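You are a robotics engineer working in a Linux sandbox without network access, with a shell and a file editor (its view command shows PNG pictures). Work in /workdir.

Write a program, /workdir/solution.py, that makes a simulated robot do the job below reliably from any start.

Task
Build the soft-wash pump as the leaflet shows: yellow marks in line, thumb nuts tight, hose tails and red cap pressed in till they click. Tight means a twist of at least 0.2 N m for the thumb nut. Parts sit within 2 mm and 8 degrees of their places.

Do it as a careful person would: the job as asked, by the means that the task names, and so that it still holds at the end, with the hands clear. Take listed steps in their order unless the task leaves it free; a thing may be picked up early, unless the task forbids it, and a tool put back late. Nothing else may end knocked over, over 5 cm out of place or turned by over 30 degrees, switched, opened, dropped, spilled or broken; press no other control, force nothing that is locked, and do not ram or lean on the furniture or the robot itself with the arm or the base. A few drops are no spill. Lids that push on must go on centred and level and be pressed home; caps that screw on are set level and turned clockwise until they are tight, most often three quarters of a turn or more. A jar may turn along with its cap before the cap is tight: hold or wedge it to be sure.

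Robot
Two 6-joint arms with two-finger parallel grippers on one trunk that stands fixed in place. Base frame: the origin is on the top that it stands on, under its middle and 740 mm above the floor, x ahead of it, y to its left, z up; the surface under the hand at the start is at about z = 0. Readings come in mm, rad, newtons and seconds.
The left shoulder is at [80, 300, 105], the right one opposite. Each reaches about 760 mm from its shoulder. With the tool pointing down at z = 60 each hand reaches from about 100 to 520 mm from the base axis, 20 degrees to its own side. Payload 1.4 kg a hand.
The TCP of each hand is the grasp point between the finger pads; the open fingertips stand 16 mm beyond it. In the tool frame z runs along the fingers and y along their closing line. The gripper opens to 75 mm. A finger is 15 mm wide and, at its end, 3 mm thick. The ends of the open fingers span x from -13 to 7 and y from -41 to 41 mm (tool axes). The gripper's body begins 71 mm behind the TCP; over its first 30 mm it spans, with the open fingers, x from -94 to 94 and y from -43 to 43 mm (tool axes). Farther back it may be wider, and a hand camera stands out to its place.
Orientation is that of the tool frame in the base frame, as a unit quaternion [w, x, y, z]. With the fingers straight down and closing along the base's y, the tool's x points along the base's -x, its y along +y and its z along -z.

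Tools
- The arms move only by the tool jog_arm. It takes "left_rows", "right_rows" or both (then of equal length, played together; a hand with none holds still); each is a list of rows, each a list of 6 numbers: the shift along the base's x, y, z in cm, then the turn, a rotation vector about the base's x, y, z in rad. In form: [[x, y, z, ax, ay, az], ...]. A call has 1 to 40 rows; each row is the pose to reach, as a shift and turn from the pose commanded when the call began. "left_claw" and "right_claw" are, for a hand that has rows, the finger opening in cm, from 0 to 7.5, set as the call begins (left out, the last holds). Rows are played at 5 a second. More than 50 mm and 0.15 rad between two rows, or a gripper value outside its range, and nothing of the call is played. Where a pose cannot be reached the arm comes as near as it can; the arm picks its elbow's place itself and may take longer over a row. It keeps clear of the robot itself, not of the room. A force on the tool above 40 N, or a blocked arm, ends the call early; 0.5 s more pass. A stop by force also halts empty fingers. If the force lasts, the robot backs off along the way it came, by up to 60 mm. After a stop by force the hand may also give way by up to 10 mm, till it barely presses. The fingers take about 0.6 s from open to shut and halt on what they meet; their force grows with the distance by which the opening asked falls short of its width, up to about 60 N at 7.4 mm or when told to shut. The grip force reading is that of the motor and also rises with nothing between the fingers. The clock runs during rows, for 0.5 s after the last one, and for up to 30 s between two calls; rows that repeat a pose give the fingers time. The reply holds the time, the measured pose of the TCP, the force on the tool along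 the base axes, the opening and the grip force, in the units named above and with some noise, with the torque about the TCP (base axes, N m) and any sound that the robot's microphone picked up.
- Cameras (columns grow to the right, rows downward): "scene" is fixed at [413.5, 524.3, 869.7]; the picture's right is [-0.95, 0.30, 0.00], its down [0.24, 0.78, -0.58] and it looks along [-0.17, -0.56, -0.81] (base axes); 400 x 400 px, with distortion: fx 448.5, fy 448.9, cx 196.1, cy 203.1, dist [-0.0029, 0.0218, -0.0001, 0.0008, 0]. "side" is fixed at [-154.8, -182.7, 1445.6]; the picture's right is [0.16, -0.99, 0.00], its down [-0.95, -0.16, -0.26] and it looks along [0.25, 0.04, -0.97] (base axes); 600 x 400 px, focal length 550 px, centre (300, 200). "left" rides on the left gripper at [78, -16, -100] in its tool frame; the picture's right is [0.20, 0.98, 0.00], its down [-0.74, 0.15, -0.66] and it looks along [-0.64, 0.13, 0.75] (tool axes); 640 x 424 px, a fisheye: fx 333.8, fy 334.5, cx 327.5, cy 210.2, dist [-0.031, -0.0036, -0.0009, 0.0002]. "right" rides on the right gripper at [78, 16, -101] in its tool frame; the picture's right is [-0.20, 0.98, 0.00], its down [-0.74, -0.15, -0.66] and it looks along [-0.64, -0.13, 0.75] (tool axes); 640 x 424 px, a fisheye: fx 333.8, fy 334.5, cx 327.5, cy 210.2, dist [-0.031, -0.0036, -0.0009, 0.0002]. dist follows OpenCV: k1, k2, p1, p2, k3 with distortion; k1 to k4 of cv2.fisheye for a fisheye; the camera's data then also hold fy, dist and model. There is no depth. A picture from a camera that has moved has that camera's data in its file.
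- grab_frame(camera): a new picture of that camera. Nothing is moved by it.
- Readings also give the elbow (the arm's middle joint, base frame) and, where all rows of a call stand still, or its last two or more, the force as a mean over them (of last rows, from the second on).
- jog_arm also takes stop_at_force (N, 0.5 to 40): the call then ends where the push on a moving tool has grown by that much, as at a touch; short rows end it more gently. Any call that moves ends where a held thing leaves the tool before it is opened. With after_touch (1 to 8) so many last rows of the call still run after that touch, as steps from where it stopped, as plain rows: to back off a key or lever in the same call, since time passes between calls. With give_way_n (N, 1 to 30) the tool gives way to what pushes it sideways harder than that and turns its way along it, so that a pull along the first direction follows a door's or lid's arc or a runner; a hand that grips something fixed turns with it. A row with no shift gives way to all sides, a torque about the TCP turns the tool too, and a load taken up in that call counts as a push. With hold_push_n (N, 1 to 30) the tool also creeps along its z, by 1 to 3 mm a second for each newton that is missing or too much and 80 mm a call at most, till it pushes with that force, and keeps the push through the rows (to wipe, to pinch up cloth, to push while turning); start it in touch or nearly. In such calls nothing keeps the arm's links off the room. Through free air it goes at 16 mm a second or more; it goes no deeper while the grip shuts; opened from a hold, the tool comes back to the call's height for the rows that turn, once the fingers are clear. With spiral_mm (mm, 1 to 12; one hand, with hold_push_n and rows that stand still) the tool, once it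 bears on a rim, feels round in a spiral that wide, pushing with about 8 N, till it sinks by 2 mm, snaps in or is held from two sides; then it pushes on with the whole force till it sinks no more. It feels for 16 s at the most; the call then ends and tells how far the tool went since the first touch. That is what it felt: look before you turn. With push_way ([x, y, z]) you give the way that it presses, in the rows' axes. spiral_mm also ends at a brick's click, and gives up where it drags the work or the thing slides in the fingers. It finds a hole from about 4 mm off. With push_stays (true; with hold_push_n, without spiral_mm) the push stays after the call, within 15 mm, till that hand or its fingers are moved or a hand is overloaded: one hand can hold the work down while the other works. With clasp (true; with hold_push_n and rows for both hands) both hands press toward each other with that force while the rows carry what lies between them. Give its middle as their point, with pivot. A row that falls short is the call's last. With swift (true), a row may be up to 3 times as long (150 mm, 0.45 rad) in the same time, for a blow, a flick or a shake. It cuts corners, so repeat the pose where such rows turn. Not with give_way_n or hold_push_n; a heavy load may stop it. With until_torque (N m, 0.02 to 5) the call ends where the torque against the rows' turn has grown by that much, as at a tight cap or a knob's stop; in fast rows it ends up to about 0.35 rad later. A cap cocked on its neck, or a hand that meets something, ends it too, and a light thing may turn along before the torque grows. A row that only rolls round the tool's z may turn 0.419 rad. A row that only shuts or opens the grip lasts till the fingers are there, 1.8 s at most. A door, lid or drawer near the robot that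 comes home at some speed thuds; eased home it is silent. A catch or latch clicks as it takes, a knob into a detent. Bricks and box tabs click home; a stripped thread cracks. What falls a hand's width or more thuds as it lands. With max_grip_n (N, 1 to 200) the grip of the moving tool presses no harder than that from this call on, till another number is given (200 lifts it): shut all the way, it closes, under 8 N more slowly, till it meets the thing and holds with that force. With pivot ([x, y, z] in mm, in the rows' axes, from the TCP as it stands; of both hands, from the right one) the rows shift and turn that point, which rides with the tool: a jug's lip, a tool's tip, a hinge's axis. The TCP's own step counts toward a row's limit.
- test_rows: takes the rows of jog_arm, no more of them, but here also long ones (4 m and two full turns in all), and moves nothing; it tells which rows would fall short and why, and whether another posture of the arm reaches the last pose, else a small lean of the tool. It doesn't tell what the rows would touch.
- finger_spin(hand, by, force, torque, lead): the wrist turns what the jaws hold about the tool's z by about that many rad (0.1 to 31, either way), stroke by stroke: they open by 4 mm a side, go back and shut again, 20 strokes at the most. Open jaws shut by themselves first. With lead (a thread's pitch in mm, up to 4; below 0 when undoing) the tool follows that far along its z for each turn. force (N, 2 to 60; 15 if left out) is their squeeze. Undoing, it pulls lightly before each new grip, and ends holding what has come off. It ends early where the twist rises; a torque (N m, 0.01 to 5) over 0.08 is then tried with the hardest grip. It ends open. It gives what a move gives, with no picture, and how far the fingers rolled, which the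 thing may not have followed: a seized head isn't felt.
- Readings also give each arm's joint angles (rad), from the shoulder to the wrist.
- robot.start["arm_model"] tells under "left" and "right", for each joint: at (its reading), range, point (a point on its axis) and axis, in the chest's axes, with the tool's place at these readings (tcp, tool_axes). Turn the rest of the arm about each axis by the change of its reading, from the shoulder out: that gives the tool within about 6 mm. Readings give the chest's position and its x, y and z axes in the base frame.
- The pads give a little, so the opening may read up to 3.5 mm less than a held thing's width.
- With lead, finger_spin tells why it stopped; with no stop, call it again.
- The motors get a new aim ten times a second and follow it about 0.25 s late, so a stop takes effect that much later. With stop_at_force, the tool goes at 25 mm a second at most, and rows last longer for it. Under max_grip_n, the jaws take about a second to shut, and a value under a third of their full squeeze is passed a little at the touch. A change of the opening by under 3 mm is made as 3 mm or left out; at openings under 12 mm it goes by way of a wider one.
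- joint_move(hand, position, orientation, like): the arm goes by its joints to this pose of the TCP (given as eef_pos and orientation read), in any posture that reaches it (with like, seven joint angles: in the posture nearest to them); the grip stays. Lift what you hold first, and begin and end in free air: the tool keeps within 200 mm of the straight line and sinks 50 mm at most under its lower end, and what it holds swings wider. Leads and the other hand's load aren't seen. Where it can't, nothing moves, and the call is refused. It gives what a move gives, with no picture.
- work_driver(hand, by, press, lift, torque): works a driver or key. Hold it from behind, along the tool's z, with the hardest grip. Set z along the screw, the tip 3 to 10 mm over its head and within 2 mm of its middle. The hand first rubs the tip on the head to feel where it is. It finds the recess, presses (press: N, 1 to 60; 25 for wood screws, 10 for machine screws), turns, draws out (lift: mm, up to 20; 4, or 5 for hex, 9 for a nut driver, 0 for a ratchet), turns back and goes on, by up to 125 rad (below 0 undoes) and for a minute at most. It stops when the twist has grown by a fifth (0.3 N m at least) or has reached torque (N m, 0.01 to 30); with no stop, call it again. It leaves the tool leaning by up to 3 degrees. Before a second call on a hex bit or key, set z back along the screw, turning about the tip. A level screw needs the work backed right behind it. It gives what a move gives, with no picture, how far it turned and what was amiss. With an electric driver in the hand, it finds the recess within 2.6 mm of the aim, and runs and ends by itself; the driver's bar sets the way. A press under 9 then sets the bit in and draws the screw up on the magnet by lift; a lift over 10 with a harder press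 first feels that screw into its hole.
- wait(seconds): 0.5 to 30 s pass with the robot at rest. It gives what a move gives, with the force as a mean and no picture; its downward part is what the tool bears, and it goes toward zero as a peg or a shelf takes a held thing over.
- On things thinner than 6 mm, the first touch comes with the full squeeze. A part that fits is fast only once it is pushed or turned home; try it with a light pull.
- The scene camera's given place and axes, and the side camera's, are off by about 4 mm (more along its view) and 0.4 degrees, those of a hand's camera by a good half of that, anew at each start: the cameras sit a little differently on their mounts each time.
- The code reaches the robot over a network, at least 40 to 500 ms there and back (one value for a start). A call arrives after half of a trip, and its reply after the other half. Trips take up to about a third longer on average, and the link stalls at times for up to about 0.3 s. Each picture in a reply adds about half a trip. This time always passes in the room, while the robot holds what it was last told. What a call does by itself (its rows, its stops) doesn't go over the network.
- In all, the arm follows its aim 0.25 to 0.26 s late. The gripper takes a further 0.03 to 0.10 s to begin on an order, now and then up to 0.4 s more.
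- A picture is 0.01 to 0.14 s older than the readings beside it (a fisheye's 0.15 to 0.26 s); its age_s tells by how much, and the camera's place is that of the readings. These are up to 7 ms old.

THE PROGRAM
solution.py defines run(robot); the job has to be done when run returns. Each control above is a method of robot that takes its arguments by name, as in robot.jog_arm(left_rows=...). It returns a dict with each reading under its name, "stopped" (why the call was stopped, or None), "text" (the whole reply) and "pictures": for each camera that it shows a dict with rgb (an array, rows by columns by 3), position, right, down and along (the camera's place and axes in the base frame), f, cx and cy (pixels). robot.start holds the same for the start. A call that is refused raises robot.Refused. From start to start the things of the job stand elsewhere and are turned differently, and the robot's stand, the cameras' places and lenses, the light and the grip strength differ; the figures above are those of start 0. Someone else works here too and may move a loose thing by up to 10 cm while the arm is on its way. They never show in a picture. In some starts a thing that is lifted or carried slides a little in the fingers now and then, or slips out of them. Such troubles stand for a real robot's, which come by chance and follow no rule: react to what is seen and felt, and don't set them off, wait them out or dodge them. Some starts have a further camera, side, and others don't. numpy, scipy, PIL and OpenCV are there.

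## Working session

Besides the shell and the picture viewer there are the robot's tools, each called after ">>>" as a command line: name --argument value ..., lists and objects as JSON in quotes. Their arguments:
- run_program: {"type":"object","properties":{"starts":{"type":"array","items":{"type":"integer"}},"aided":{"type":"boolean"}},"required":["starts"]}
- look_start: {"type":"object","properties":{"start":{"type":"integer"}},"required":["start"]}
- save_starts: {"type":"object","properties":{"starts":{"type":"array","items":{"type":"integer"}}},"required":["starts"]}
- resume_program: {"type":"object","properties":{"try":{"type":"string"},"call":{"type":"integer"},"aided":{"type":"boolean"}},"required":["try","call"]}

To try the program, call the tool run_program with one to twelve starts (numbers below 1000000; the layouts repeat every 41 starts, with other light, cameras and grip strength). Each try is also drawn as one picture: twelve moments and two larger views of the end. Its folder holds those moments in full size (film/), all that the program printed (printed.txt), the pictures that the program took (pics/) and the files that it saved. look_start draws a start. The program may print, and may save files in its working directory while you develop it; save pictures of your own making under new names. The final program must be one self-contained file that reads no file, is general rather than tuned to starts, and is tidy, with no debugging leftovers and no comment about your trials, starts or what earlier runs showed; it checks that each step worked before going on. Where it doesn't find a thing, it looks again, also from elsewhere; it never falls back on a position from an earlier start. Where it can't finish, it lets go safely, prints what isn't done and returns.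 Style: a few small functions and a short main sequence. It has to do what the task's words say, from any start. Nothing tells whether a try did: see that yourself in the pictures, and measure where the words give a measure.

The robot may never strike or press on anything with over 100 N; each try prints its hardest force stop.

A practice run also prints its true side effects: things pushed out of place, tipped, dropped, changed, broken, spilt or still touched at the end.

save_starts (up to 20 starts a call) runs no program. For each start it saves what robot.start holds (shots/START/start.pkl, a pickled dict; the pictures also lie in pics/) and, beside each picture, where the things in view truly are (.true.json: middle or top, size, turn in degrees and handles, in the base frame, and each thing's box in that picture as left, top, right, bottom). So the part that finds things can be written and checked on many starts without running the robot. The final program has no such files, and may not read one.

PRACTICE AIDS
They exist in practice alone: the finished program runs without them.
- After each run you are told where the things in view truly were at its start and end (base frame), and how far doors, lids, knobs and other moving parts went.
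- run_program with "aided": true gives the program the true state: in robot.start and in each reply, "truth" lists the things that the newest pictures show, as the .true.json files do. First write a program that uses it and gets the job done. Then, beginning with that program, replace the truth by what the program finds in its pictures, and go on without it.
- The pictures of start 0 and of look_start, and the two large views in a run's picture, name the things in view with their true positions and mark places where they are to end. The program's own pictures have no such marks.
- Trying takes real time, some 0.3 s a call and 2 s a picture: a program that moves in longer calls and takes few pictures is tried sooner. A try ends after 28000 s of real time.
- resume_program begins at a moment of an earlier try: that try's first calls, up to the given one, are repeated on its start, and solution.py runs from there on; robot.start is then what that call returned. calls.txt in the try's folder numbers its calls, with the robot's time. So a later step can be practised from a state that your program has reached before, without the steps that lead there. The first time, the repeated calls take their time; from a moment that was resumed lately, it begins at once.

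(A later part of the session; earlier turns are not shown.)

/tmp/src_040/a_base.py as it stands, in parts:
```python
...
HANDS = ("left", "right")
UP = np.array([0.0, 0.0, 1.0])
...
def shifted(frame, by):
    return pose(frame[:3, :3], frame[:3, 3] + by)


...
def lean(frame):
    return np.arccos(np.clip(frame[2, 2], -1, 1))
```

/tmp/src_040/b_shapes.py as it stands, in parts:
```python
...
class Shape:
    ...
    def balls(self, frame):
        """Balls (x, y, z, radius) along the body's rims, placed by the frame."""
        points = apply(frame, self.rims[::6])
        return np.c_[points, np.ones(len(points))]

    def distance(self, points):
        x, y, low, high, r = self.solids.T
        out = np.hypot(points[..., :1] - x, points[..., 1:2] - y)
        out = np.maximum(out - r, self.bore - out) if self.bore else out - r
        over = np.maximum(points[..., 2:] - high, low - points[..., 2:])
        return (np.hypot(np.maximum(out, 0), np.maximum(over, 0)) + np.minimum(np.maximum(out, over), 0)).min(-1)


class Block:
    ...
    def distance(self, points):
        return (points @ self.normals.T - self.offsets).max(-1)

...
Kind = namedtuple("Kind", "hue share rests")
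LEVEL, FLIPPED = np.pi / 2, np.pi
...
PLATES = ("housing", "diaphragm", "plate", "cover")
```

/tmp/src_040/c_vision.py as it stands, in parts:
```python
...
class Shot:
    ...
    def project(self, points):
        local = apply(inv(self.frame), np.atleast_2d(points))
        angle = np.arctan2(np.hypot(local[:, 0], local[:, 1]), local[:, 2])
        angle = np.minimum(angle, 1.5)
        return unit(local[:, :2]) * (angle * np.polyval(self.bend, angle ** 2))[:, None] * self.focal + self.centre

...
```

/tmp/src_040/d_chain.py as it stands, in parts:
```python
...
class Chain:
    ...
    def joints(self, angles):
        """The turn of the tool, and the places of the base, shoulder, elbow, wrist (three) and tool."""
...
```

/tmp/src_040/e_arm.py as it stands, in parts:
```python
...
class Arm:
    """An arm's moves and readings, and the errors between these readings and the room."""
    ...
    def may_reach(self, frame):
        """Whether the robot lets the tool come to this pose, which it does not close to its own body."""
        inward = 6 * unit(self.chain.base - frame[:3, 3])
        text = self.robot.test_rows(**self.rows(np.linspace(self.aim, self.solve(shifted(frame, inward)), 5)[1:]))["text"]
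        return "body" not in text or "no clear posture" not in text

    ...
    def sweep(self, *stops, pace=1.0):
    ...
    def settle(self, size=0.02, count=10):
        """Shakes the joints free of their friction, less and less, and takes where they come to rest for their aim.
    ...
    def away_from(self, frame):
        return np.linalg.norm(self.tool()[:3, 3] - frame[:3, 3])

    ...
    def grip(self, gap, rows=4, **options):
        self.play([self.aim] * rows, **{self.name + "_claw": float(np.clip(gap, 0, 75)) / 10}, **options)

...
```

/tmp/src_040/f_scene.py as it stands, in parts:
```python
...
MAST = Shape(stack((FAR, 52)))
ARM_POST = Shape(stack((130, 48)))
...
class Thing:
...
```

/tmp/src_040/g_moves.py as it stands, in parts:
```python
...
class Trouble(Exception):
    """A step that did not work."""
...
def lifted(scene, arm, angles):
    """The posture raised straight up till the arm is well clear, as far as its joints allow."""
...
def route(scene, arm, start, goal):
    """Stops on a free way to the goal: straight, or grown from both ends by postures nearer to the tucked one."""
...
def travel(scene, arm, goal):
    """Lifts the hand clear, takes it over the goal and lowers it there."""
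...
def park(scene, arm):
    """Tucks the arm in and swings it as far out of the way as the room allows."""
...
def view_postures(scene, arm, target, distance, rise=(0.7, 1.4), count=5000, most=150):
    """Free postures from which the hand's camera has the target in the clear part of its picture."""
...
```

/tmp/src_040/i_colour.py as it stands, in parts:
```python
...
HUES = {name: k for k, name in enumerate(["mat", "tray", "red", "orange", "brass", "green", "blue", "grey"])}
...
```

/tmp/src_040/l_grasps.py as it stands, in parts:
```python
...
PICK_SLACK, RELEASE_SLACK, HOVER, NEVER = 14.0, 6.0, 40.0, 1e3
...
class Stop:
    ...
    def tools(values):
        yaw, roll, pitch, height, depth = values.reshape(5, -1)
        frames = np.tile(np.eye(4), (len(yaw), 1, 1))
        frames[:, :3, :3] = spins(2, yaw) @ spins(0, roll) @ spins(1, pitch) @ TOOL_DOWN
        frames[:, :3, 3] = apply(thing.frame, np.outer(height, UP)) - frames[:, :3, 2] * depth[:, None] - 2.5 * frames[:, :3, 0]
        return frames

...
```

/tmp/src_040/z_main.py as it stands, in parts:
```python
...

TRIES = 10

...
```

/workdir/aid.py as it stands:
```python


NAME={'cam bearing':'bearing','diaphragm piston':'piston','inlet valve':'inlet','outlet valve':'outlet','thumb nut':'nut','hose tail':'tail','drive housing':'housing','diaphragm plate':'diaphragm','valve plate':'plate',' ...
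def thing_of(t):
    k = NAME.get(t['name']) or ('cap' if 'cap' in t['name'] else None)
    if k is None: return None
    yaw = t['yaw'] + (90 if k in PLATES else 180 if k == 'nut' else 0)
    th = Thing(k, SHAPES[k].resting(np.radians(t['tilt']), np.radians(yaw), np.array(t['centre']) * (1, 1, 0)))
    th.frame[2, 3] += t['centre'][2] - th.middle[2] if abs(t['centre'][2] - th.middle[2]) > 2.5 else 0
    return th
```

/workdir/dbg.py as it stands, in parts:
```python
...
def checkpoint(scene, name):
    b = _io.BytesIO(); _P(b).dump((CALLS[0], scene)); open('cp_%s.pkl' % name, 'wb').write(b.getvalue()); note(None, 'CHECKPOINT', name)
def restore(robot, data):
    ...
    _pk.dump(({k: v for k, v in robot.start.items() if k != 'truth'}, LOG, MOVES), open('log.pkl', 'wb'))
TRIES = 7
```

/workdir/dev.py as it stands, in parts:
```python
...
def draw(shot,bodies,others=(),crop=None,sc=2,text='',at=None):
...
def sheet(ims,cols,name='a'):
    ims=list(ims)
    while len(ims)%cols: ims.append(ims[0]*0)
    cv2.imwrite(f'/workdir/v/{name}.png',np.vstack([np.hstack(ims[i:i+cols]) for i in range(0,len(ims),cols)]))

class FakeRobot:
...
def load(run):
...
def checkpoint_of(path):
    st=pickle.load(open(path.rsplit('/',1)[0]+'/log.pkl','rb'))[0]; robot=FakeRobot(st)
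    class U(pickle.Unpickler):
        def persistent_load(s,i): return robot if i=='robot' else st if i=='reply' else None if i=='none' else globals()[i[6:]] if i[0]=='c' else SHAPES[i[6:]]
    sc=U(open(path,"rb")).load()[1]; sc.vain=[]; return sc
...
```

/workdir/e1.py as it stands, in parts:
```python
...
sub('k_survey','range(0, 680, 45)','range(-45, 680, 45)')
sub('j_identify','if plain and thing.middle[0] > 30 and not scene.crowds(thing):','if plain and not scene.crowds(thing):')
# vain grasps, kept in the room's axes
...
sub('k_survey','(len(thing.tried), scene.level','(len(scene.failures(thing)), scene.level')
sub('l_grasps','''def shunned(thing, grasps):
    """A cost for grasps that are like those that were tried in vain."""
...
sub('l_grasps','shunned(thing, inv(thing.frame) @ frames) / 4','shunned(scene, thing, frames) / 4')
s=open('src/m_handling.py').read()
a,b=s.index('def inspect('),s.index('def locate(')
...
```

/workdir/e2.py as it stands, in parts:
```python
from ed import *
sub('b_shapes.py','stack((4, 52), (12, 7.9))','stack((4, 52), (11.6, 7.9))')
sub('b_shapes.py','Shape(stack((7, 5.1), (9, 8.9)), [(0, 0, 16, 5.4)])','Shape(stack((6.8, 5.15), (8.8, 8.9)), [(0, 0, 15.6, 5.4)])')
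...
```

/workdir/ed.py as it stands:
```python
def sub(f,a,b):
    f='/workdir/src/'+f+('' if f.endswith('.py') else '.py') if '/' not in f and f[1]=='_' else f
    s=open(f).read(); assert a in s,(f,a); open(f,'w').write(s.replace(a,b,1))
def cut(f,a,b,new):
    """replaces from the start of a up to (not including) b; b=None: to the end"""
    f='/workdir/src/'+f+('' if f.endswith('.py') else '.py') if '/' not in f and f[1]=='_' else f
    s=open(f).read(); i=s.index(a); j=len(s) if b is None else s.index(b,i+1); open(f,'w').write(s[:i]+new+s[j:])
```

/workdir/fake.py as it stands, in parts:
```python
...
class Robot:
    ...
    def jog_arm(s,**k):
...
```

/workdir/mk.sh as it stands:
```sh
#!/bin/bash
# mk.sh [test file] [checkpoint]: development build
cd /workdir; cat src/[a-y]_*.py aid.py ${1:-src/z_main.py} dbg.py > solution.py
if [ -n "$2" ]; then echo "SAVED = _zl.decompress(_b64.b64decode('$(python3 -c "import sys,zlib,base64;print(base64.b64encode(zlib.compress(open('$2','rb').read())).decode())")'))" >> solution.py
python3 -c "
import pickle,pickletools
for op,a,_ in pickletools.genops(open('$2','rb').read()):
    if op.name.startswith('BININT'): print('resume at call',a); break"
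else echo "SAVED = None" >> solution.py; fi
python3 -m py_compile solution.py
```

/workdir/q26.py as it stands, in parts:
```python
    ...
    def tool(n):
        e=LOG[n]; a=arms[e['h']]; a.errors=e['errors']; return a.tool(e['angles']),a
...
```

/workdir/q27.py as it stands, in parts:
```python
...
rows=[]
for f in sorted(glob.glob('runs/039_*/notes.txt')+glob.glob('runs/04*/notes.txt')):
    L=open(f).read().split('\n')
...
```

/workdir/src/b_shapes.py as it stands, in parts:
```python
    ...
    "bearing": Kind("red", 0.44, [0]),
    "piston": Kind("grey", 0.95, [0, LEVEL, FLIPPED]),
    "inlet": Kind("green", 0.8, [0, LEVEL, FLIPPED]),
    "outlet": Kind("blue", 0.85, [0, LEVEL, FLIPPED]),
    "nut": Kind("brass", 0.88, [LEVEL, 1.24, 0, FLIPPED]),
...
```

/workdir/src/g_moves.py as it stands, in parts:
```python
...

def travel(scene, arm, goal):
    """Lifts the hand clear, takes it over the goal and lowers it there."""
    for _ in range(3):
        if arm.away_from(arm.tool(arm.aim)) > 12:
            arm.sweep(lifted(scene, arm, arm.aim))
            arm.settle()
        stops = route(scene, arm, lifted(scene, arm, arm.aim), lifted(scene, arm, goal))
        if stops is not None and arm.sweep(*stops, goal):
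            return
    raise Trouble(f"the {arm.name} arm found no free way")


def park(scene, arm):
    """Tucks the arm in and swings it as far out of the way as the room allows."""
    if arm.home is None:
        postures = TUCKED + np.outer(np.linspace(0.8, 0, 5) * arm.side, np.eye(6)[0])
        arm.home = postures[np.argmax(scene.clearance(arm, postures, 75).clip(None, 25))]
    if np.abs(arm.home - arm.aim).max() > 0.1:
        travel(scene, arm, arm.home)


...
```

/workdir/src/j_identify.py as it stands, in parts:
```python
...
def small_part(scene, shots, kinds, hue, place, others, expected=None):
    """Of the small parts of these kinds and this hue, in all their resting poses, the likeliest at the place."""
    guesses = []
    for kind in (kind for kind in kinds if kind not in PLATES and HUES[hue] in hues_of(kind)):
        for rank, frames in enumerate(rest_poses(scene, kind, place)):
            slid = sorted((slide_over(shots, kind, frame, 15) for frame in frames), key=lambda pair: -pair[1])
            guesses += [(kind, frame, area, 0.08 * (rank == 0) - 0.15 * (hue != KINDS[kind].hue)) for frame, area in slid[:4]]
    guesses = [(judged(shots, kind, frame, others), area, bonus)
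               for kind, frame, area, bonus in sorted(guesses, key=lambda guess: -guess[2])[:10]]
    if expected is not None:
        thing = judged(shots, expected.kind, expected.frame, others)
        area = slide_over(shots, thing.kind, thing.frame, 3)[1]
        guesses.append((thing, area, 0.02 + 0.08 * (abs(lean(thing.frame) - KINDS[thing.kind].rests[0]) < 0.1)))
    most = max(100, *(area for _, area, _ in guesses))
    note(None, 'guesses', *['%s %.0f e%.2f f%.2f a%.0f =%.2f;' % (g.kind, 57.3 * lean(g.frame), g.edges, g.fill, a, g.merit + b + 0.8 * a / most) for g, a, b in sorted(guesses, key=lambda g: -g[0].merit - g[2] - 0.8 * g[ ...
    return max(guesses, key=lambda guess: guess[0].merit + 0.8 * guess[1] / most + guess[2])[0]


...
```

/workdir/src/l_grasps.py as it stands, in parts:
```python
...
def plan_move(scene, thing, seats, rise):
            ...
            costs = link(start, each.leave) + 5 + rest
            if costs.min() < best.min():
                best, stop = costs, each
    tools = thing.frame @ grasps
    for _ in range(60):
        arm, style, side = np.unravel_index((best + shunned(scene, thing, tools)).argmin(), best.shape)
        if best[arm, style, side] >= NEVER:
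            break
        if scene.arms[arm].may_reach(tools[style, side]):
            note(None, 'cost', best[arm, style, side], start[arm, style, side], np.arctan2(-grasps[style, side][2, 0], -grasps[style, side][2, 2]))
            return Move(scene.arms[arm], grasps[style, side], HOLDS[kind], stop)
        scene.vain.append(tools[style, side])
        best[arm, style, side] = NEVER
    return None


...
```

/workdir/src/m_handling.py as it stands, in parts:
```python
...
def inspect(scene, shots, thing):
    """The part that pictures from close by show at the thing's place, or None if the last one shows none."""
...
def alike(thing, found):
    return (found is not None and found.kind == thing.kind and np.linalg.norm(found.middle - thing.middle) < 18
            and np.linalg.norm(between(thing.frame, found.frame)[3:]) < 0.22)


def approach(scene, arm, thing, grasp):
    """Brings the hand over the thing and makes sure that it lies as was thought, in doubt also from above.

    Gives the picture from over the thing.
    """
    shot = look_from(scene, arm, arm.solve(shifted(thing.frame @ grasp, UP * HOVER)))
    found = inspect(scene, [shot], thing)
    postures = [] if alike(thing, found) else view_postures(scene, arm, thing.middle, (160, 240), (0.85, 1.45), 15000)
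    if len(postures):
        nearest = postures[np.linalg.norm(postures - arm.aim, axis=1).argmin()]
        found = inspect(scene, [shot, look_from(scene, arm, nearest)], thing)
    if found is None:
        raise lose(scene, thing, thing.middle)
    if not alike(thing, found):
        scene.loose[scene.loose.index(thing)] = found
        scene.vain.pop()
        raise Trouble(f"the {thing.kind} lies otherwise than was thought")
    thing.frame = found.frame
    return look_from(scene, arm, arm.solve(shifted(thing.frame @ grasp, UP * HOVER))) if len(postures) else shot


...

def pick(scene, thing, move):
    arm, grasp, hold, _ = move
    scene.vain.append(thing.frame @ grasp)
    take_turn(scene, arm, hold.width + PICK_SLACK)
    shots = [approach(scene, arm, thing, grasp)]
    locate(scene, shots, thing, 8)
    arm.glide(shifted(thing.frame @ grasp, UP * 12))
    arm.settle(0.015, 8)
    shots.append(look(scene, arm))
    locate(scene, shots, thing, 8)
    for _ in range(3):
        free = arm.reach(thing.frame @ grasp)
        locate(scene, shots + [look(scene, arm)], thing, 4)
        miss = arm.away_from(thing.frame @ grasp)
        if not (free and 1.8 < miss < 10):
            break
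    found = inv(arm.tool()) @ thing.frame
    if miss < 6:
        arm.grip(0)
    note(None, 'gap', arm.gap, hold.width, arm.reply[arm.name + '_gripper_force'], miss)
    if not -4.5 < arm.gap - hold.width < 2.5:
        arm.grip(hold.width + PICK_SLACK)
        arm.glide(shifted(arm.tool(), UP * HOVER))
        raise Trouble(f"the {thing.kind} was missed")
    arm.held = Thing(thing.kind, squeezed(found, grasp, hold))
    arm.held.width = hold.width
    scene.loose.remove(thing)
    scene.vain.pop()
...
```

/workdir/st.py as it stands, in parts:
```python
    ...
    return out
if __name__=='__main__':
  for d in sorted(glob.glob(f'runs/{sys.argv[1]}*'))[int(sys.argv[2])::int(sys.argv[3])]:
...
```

```bash
cd /workdir && python3 - <<'EOF'
from ed import *
sub('b_shapes','Kind("grey", 0.95, [0, LEVEL, FLIPPED])','Kind("grey", 0.95, [0, LEVEL, 1.07, FLIPPED])')
sub('b_shapes','Kind("green", 0.8, [0, LEVEL, FLIPPED])','Kind("green", 0.8, [0, LEVEL, 1.18, FLIPPED])')
sub('b_shapes','Kind("blue", 0.85, [0, LEVEL, FLIPPED])','Kind("blue", 0.85, [0, LEVEL, 1.18, FLIPPED])')
EOF
cat > q28.py <<'EOF'
# q28.py RUN [shots]: replays small_part on the INSPECT shots
from dev import *
import dev,re
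G=[]
def note(s,*a,**k):
    if a and a[0] in('guesses','FLIP'): G.append(' '.join(map(str,a[1:])))
dev.note=note
def replay(run,only=None):
    arms,L=load(run); d='runs/'+run; N=open(d+'/notes.txt').read().split('\n'); cp='0'
    for l in N:
        w=l.split()
        if len(w)>2 and w[1]=='CHECKPOINT' and w[2].isdigit(): cp=w[2]
        if len(w)>3 and w[2]=='INSPECT' and w[3] not in PLATES:
            n=int(w[1][1:])
            if only and n not in only: continue
            if not only and w[3] not in ('piston','inlet','outlet'): continue
            sc=checkpoint_of(f'{d}/cp_{cp}.pkl'); s=L[n]; a=sc.arms[HANDS.index(s.e['h'])]; a.errors=s.e['errors']; s.arm=a; s.others=s.e['others']
            body,frame=s.e['fits'][0]; old=Thing(body[0][0],frame)
            sc.loose=[t for t in sc.loose if np.linalg.norm(t.middle-old.middle)>16]
            yield l,w,n,sc,s,old
if __name__=='__main__':
  ims=[]
  for run in sys.argv[1].split(','):
    only=[int(x) for x in sys.argv[2:]]
    for l,w,n,sc,s,old in replay(run,only):
        G.clear(); t=Thing(w[3],old.frame); sc.loose.append(t)
        f=inspect(sc,[s],t)
        if only or f is None or not alike(old,f) or f.edges<0.55:
            print(run,n,w[3],'was',old.kind,round(57.3*lean(old.frame)),'now',f and (f.kind,round(57.3*lean(f.frame)),round(f.edges,2)),G)
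            ims.append(draw(s,[(f.shape,f.frame)] if f else [],crop=100,sc=2.5,text=f'{run[-3:]} {n}',at=s.project(old.middle)[0]))
  if ims: sheet(ims,min(6,len(ims)))
EOF
python3 q28.py 041_start290,041_start323,040_start258,039_start244,039_start265 | cut -c1-230
```

```text
041_start290 96 piston was piston 180 now ('piston', 61, np.float64(0.68)) ['piston 61 e0.68 f1.00 a304 =1.46; piston 0 e0.50 f0.99 a287 =1.31; piston 61 e0.50 f0.99 a314 =1.30;']
041_start290 97 piston was piston 180 now ('piston', 61, np.float64(0.69)) ['piston 61 e0.69 f1.00 a302 =1.49; piston 0 e0.56 f1.00 a285 =1.39; piston 61 e0.44 f0.98 a299 =1.23;']
041_start290 98 piston was piston 90 now ('piston', 61, np.float64(0.74)) ['piston 61 e0.74 f0.99 a282 =1.54; piston 61 e0.76 f0.97 a268 =1.52; piston 61 e0.73 f0.99 a276 =1.51;']
041_start290 99 piston was piston 90 now ('piston', 61, np.float64(0.85)) ['piston 61 e0.85 f1.00 a311 =1.64; piston 61 e0.83 f1.00 a312 =1.62; piston 61 e0.81 f1.00 a316 =1.61;']
041_start290 100 piston was piston 180 now ('piston', 180, np.float64(0.44)) ['piston 0 e0.51 f1.00 a288 =1.32; piston 61 e0.47 f0.99 a312 =1.27; piston 61 e0.47 f0.99 a309 =1.26;', '0.7460209339530111']
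041_start290 101 piston was piston 180 now ('piston', 61, np.float64(0.63)) ['piston 61 e0.63 f1.00 a294 =1.41; piston 0 e0.47 f0.99 a288 =1.31; piston 180 e0.53 f0.91 a271 =1.26;']
041_start290 102 piston was piston 90 now ('piston', 61, np.float64(0.66)) ['piston 61 e0.66 f0.92 a267 =1.46; piston 61 e0.62 f0.92 a268 =1.42; piston 90 e0.51 f0.94 a258 =1.28;']
041_start290 103 piston was piston 180 now ('piston', 180, np.float64(0.53)) ['piston 0 e0.68 f1.00 a317 =1.55; piston 61 e0.69 f1.00 a320 =1.49; piston 61 e0.67 f1.00 a319 =1.47;', '0.8309444065152453']
041_start290 109 piston was inlet 90 now None ['inlet 180 e0.11 f0.00 a-162 =-1.99; inlet 90 e0.04 f0.00 a-156 =-2.01; inlet 90 e0.08 f0.00 a-165 =-2.04;']
041_start290 110 piston was inlet 90 now None ['inlet 68 e0.01 f0.00 a-179 =-2.22; inlet 68 e0.00 f0.00 a-179 =-2.23; inlet 90 e0.04 f0.00 a-184 =-2.23;']
041_start323 95 piston was piston 180 now ('piston', 61, np.float64(0.8)) ['piston 61 e0.80 f1.00 a300 =1.60; piston 0 e0.56 f0.98 a289 =1.41; piston 180 e0.60 f0.97 a269 =1.31;']
041_start323 96 piston was piston 180 now ('piston', 61, np.float64(0.78)) ['piston 61 e0.78 f1.00 a303 =1.56; piston 61 e0.73 f1.00 a298 =1.50; piston 0 e0.55 f0.94 a296 =1.40;']
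041_start323 97 piston was piston 90 now ('piston', 61, np.float64(0.73)) ['piston 61 e0.73 f0.99 a312 =1.52; piston 61 e0.65 f0.98 a318 =1.45; piston 90 e0.65 f0.94 a310 =1.44;']
041_start323 98 piston was piston 180 now ('piston', 61, np.float64(0.87)) ['piston 61 e0.87 f1.00 a319 =1.67; piston 61 e0.83 f1.00 a315 =1.62; piston 0 e0.56 f0.97 a309 =1.41;']
040_start258 142 inlet was inlet 1 now ('inlet', 68, np.float64(0.51)) ['inlet 68 e0.51 f0.52 a27 =0.60; inlet 68 e0.47 f0.48 a15 =0.42; inlet 90 e0.46 f0.40 a12 =0.31;']
040_start258 145 inlet was inlet 90 now ('inlet', 90, np.float64(0.54)) ['inlet 90 e0.54 f0.58 a43 =0.84; inlet 90 e0.43 f0.58 a35 =0.63; inlet 68 e0.38 f0.57 a40 =0.61;']
040_start258 146 inlet was inlet 90 now ('inlet', 90, np.float64(0.77)) ['inlet 90 e0.77 f0.81 a101 =1.57; inlet 68 e0.81 f0.70 a85 =1.49; inlet 68 e0.79 f0.69 a86 =1.47;']
039_start244 126 inlet was inlet 0 now ('inlet', 0, np.float64(0.52)) ['inlet 0 e0.52 f0.93 a207 =1.42; inlet 68 e0.60 f0.91 a198 =1.36; inlet 0 e0.47 f0.91 a205 =1.34;']
039_start244 131 inlet was inlet 1 now None ['inlet 1 e0.45 f0.27 a-40 =-0.16; inlet 68 e0.25 f0.00 a0 =-0.40; inlet 0 e0.00 f0.00 a0 =-0.57;']
039_start244 136 inlet was inlet 90 now None ['inlet 68 e0.55 f0.00 a-10 =-0.19; inlet 68 e0.36 f0.00 a-6 =-0.34; inlet 90 e0.33 f0.00 a-8 =-0.38;']
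039_start244 140 inlet was inlet 90 now None ['inlet 68 e0.41 f0.31 a-15 =-0.04; inlet 90 e0.34 f0.34 a-22 =-0.15; inlet 68 e0.31 f0.27 a-15 =-0.19;']
039_start244 144 inlet was inlet 90 now None ['inlet 68 e0.38 f0.21 a-34 =-0.34; inlet 90 e0.59 f0.31 a-76 =-0.34; inlet 68 e0.33 f0.18 a-26 =-0.35;']
```

View /workdir/v/a.png

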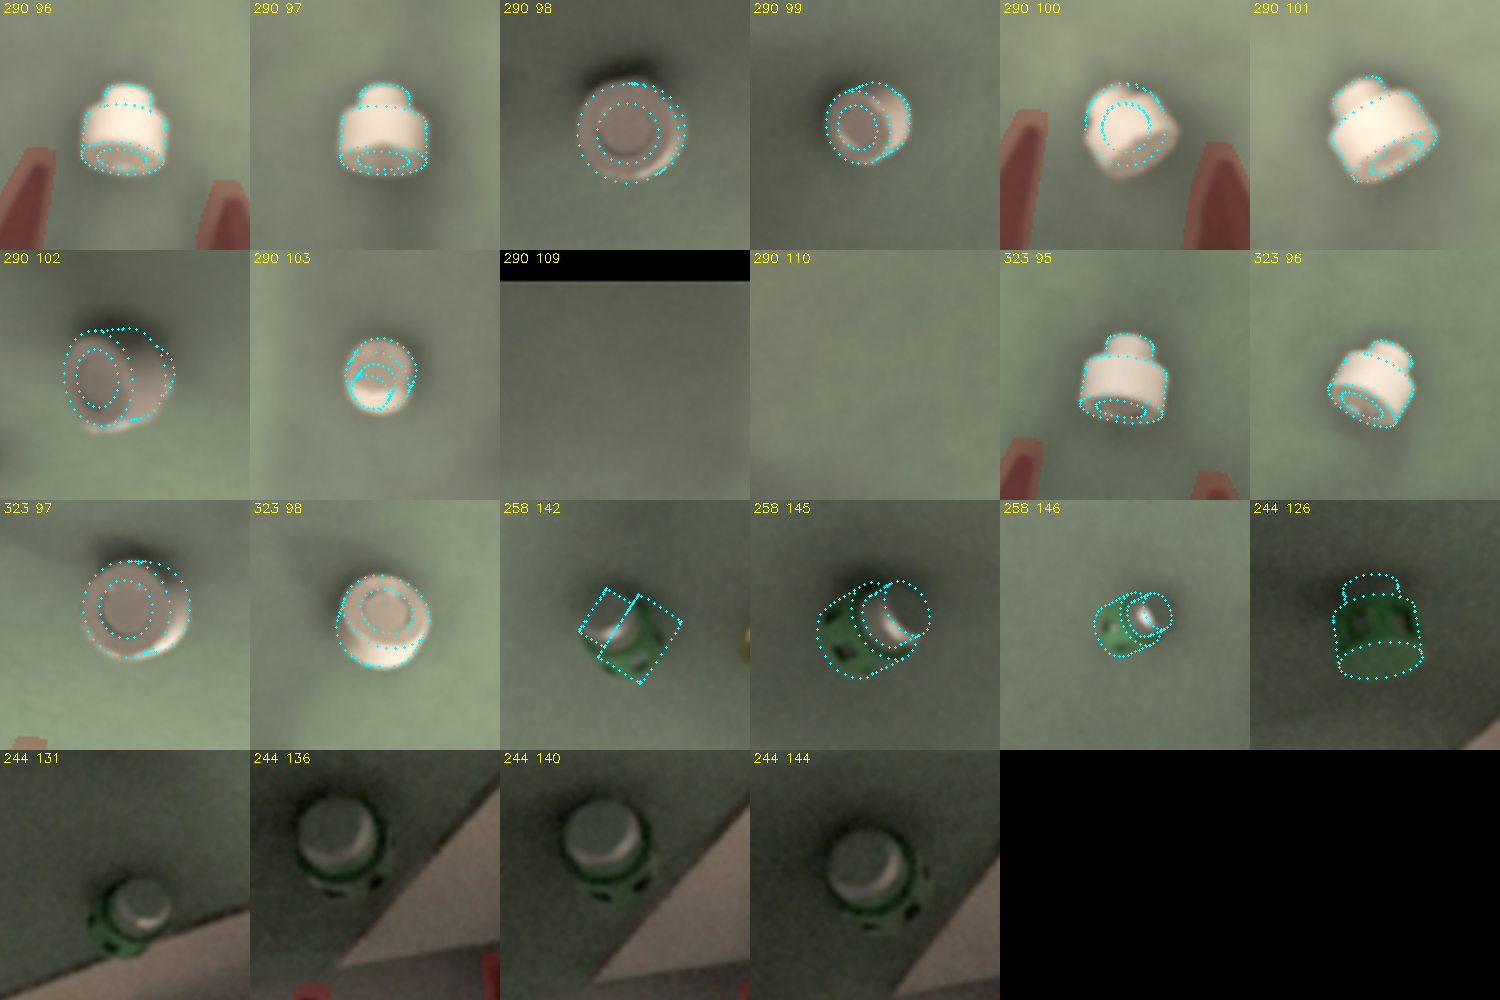

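```bash
cd /workdir && python3 - <<'EOF'
from ed import *
sub('j_identify','''    guesses = []
    for kind in (kind for kind in kinds if kind not in PLATES and HUES[hue]''','''    guesses, count = [], 12 if expected is None else 30
    for kind in (kind for kind in kinds if kind not in PLATES and HUES[hue]''')
sub('j_identify','for frame, area in slid[:4]]','for frame, area in slid[:count // 3]]')
sub('j_identify','key=lambda guess: -guess[2])[:10]]','key=lambda guess: -guess[2])[:count]]')
EOF
time python3 q28.py 041_start290 96 97 100 101 103 | cut -c1-200; for r in 287 295; do grep -B12 -A6 "no free way" runs/041_start$r/notes.txt | grep -v "guesses\|miss " | sed 's/  */ /g' | cut -c1-170 | tail -32; echo; done
```

```text
041_start290 96 piston was piston 180 now ('piston', 61, np.float64(0.68)) ['piston 61 e0.68 f1.00 a304 =1.46; piston 61 e0.65 f1.00 a298 =1.41; piston 0 e0.50 f0.99 a287 =1.31;']
041_start290 97 piston was piston 180 now ('piston', 61, np.float64(0.72)) ['piston 61 e0.72 f1.00 a295 =1.51; piston 61 e0.69 f1.00 a302 =1.49; piston 0 e0.56 f1.00 a285 =1.39;']
041_start290 100 piston was piston 180 now ('piston', 61, np.float64(0.66)) ['piston 61 e0.66 f1.00 a300 =1.43; piston 61 e0.63 f1.00 a302 =1.40; piston 0 e0.51 f1.00 a288 =1.32;']
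041_start290 101 piston was piston 180 now ('piston', 61, np.float64(0.63)) ['piston 61 e0.63 f1.00 a294 =1.41; piston 0 e0.47 f0.99 a288 =1.31; piston 61 e0.51 f0.92 a293 =1.28;']
041_start290 103 piston was piston 180 now ('piston', 180, np.float64(0.53)) ['piston 0 e0.68 f1.00 a317 =1.55; piston 61 e0.69 f1.00 a320 =1.49; piston 61 e0.67 f1.00 a319 =1.47;', '0.830944406515245
c662 #172 locate nut [-0. 0. 0.2 0. 0. 0.1] sh 0.72/148
c665 #173 locate nut [ 0.1 -0.1 0.6 -0.5 -0. 0.6] sh 0.68/296
c669 #174 locate nut [ 0.1 -0.1 0.6 -0.3 -0. -0.4] sh 0.69/445
c670 gap 31.20 32.00 60.20 0.73
c671 ! right hand out of reach, approached as far as the arm can: row 3 (row 3: the arm would meet the robot's body; short by 8.0 mm and 0.0 rad)
c672 #175 held [-0.1 -1.1 -0.1 0. -0. 0.1] sh 0.73/98 sh 0.73/98
c672 best tool 0.04
c673 ! right hand out of reach, approached as far as the arm can: row 1 (row 1: the arm would meet the robot's body; short by 14.0 mm and 0.0 rad)
c674 ! right hand out of reach, approached as far as the arm can: row 1 (row 1: the arm would meet the robot's body; short by 16.0 mm and 0.017 rad)
c675 ! right hand out of reach, approached as far as the arm can: row 1 (row 1: the arm would meet the robot's body; short by 16.0 mm and 0.0 rad)
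c675 TROUBLE the right arm found no free way
c677 ! right hand out of reach, approached as far as the arm can: row 1 (row 1: the arm would meet the robot's body; short by 6.0 mm and 0.017 rad)
c677 best tool 0.04
c678 ! right hand out of reach, approached as far as the arm can: row 1 (row 1: the arm would meet the robot's body; short by 15.0 mm and 0.017 rad)
c679 ! right hand out of reach, approached as far as the arm can: row 1 (row 1: the arm would meet the robot's body; short by 16.0 mm and 0.0 rad)
c680 ! right hand out of reach, approached as far as the arm can: row 1 (row 1: the arm would meet the robot's body; short by 16.0 mm and 0.017 rad)
c680 TROUBLE the right arm found no free way
c682 ! right hand out of reach, approached as far as the arm can: row 1 (row 1: the arm would meet the robot's body; short by 6.0 mm and 0.017 rad)
c682 best tool 0.04
c683 ! right hand out of reach, approached as far as the arm can: row 1 (row 1: the arm would meet the robot's body; short by 16.0 mm and 0.0 rad)
c691 cost 7.58 1.61 1.62
c691 PLAN nut right [ 377.3 -222.8 12.7] None

c932 ! heard: snap
c940 #207 pump [-0.2 0.8 0.4 0. 0.1 -0.8] sh 0.71/559
c940 #207 SEATED cap 0.4/0.70 1.9/0.43 6.5/0.33 7.6/0.35 86
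c940 CHECKPOINT 16
c944 cost 8.00 1.05 1.62
c944 PLAN tail right [ 188.4 -294. 8.4] None
c948 ! right hand out of reach, approached as far as the arm can: row 19 (row 19: the arm would meet the robot's body; short by 4.0 mm and 0.0 rad)
c949 ! right hand out of reach, approached as far as the arm can: row 11 (row 11: the arm would meet the robot's body; short by 7.0 mm and 0.0 rad)
c950 ! right hand out of reach, approached as far as the arm can: row 11 (row 11: the arm would meet the robot's body; short by 7.0 mm and 0.0 rad)
c950 TROUBLE the right arm found no free way
c952 RESCUE left 10.40 -1.91 [-0.1 -0. -0.7 3.1 12.7]
c952 RESCUE left 16.80 1.80 [-0. -0.1 -0.7 13.4 12.6]
c952 RESCUE left 10.80 0.04 [-0.1 -0.1 -0.8 25.5 12.8]
c952 RESCUE left 42.00 2.08 [-1.3 0.3 -0.6 21.4 12.9]
c952 RESCUE right 10.40 -1.91 [ 0. -0. 0.1 3.1 12.9]
c952 RESCUE right 16.80 1.78 [ 0. -0. -0.1 13.2 12.5]

real	0m4.358s
user	0m4.921s
sys	0m0.140s
```

```bash
cd /workdir && cat > q29.py <<'EOF'
from dev import *
import re
for d in sorted(glob.glob('runs/039_*')+glob.glob('runs/04*')):
    N=[l for l in open(d+'/notes.txt') if "robot's body" in l or 'out of reach' in l]
    if not N: continue
    st,LOG,M=pickle.load(open(d+'/log.pkl','rb')); arms={h:Arm(FakeRobot(st),h) for h in HANDS}; M={m['c']:m for m in M}; last=-9
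    for l in N:
        c=int(l.split()[0][1:]); m=M.get(c)
        if m is None or c-last<3: last=c; continue
        last=c
        row=int(re.search(r'row (\d+)',l).group(1)); a=arms[m['h']]; q=m['path'][min(row,len(m['path']))-1]
        P,r=a.balls(q[None],m['gap']); P=P[0]; places=a.chain.joints(q)[1]
        up=[(np.linalg.norm(P-(places[1]+s*(places[2]-places[1])),axis=1)-r)[:-6] for s in np.linspace(0,0.8,5)]
        post=ARM_POST.distance(P-a.chain.base)-r; mast=MAST.distance(P)-r
        print(d[5:],c,m['h'][0],'row',row,len(m['path']),'tcp',a.tool(q)[:3,3].round(),'q',q.round(2),'upper %.0f'%np.min(up),'post %.0f'%post[:-4].min(),P[post[:-4].argmin()].round(),r[post[:-4].argmin()].round(),'mast %.0f'%mast.min(),re.search(r'\(row \d+: (.*?);',l).group(1)[-20:])
EOF
python3 q29.py
```

```text
039_start234 799 r row 3 7 tcp [ 116. -123.   54.] q [ 2.02 -0.4   2.63  0.98  0.58 -1.63] upper 73 post 39 [  30. -206.   74.] 12.0 mast 23 eet the robot's body
039_start234 802 r row 2 11 tcp [ 116. -126.   52.] q [ 2.01 -0.44  2.64  0.97  0.56 -1.65] upper 69 post 35 [  32. -209.   74.] 12.0 mast 25 eet the robot's body
039_start242 235 l row 2 8 tcp [140. 350.  18.] q [ 1.23  0.11  2.46  1.12  0.26 -0.41] upper 69 post 24 [125. 335.  10.] 2.0 mast 260 eet the robot's body
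040_start268 471 r row 2 7 tcp [ 40. -59.  60.] q [ 2.23 -0.37  2.64  0.64  0.63 -1.89] upper 118 post 77 [ -42. -168.  164.] 46.0 mast -2 eet the robot's body
040_start278 442 r row 1 6 tcp [ 60. -85.  28.] q [ 1.3  -0.61  2.73  0.42 -0.52 -0.66] upper 82 post 34 [ 115. -213.   46.] 21.0 mast 16 eet the robot's body
041_start287 671 r row 3 6 tcp [ 111. -219.   45.] q [ 0.48 -0.25  2.47  1.2  -0.18  0.45] upper 55 post 25 [ 119. -253.   84.] 2.0 mast 141 eet the robot's body
041_start295 948 r row 19 20 tcp [ 187. -292.   59.] q [-0.47 -0.48  2.48  1.33 -0.14  1.81] upper 44 post 13 [ 112. -351.  133.] 12.0 mast 160 eet the robot's body
041_start296 606 l row 25 32 tcp [467. 140. 162.] q [-0.58  0.55  1.03  1.47 -0.29  1.73] upper 247 post 327 [376.  86. 191.] 12.0 mast 192  is at the shoulder)
```

```bash
cd /workdir && sed -n 425,429p runs/041_start290/calls.txt | cut -c1-200; cat > solution.py <<'EOF'
def run(robot):
    r = robot.jog_arm(left_rows=[[0] * 6] * 4, left_claw=0, max_grip_n=6)
    print(r["time_s"], r["left_finger_gap"], r["left_gripper_force"], r["stopped"])
    r = robot.jog_arm(left_rows=[[0] * 6] * 4)
    print(r["time_s"], r["left_finger_gap"], r["left_gripper_force"], r["stopped"])
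    r = robot.jog_arm(left_rows=[[0] * 6] * 4, left_claw=0, max_grip_n=200)
    print(r["time_s"], r["left_finger_gap"], r["left_gripper_force"], r["stopped"])
    robot.wait(seconds=8)
EOF
```

```text
425 1127.5 s jog_arm
426 1128.0 s grab_frame
427 1130.3 s jog_arm
428 1132.3 s jog_arm
429 1134.6 s jog_arm
```

>>> resume_program --try "041_start290" --call 426

```text
start 290: the program ran to its end; ended at 1144 s after 4 calls; force stops 0; side effects: sw piston is still touched; picture: runs/042_start290/film.png
truly, at the start (base frame, mm): cam bearing middle [292.0, -264.0, 6.0], turned 74.0 degrees; drive housing middle [138.0, 172.0, 10.0], turned -17.0 degrees; diaphragm plate middle [322.0, 451.0, 8.0], turned 81.0 degrees; diaphragm piston middle [410.0, -6.0, 8.0], turned -125.0 degrees; inlet valve middle [472.0, -126.0, 8.0], turned -131.0 degrees; diaphragm piston middle [145.0, -73.0, 8.0], turned -31.0 degrees; inlet valve middle [370.0, -308.0, 8.0], turned -7.0 degrees; diaphragm piston middle [249.0, 121.0, 8.0], turned 163.0 degrees; inlet valve middle [452.0, -21.0, 8.0], turned -102.0 degrees; valve plate middle [308.0, 248.0, 15.0], turned 100.0 degrees; outlet valve middle [93.0, -119.0, 8.0], turned -86.0 degrees; pump cover middle [546.0, 473.0, 22.0], turned 35.0 degrees; thumb nut middle [254.0, -141.0, 13.0], turned 107.0 degrees; thumb nut middle [455.0, 79.0, 13.0], turned -14.0 degrees; thumb nut middle [85.0, 8.0, 13.0], turned 137.0 degrees; hose tail middle [250.0, -32.0, 8.0], turned -145.0 degrees
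truly, at the end (base frame, mm): cam bearing middle [355.0, 85.0, 108.0], turned 75.0 degrees; drive housing middle [356.0, 85.0, 112.0], turned -90.0 degrees; diaphragm plate middle [356.0, 85.0, 130.0], turned 30.0 degrees; diaphragm piston middle [203.0, 261.0, 9.0], turned 35.0 degrees; inlet valve middle [472.0, -126.0, 8.0], turned -131.0 degrees; diaphragm piston middle [368.0, 107.0, 127.0], turned 21.0 degrees; inlet valve middle [370.0, -308.0, 8.0], turned -7.0 degrees; diaphragm piston middle [369.0, 63.0, 127.0], turned -146.0 degrees; inlet valve middle [452.0, -21.0, 8.0], turned -102.0 degrees; valve plate middle [308.0, 248.0, 15.0], turned 100.0 degrees; outlet valve middle [93.0, -119.0, 8.0], turned -86.0 degrees; pump cover middle [546.0, 473.0, 22.0], turned 35.0 degrees; thumb nut middle [254.0, -141.0, 13.0], turned 107.0 degrees; thumb nut middle [455.0, 79.0, 13.0], turned -14.0 degrees; thumb nut middle [85.0, 8.0, 13.0], turned 137.0 degrees; hose tail middle [250.0, -32.0, 8.0], turned -145.0 degrees
1131.2 13.8 4.4 None
1133.0 13.6 3.6 None
1134.8 8.0 28.3 None
```

```bash
cd /workdir && python3 - <<'EOF'
from ed import *
sub('m_handling','''    if miss < 6:
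        arm.grip(0)
''','''    if miss < 6:
        close_on(arm, hold.width)
''')
sub('m_handling','def pick(scene','''def close_on(arm, width):
    """Shuts the fingers gently, and hard only if they meet the width: a hard grip would flick a part that sits badly away."""
    arm.grip(0, max_grip_n=6)
    note(None, 'gentle', arm.gap - width)
    arm.grip(0 if arm.gap > width - 2.5 else width + PICK_SLACK, max_grip_n=200)


def pick(scene''')
sub('m_handling','''    postures = [] if alike(thing, found) else view_postures(scene, arm, thing.middle, (160, 240), (0.85, 1.45), 15000)
''','''    sure = alike(thing, found) and found.edges > 0.55
    postures = [] if sure else view_postures(scene, arm, thing.middle, (160, 240), (0.85, 1.45), 15000)
''')
sub('l_grasps','if scene.arms[arm].may_reach(tools[style, side]):','if all(scene.arms[arm].may_reach(shifted(tools[style, side], UP * height)) for height in (0, HOVER + 5)):')
cut('g_moves','def travel(','def park(','''def travel(scene, arm, goal):
    """Lifts the hand clear, takes it over the goal and lowers it there; without these lifts if they can't be made."""
    for attempt in range(4):
        if arm.away_from(arm.tool(arm.aim)) > 12:
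            arm.sweep(lifted(scene, arm, arm.aim))
            arm.settle()
        start = arm.aim if attempt % 2 else lifted(scene, arm, arm.aim)
        stops = route(scene, arm, start, goal if attempt > 1 else lifted(scene, arm, goal))
        if stops is not None and arm.sweep(*stops, goal):
            return
    raise Trouble(f"the {arm.name} arm found no free way")


''')
sub('z_main','TRIES = 10','TRIES = 12')
EOF
sed -i 's/^TRIES = 7$/TRIES = 8/' dbg.py; ./mk.sh; python3 -c "print([ (s,s%41) for s in (331,364,301,302,303,305,306,307,308,310,311,312)])"
```

```text
[(331, 3), (364, 36), (301, 14), (302, 15), (303, 16), (305, 18), (306, 19), (307, 20), (308, 21), (310, 23), (311, 24), (312, 25)]
```

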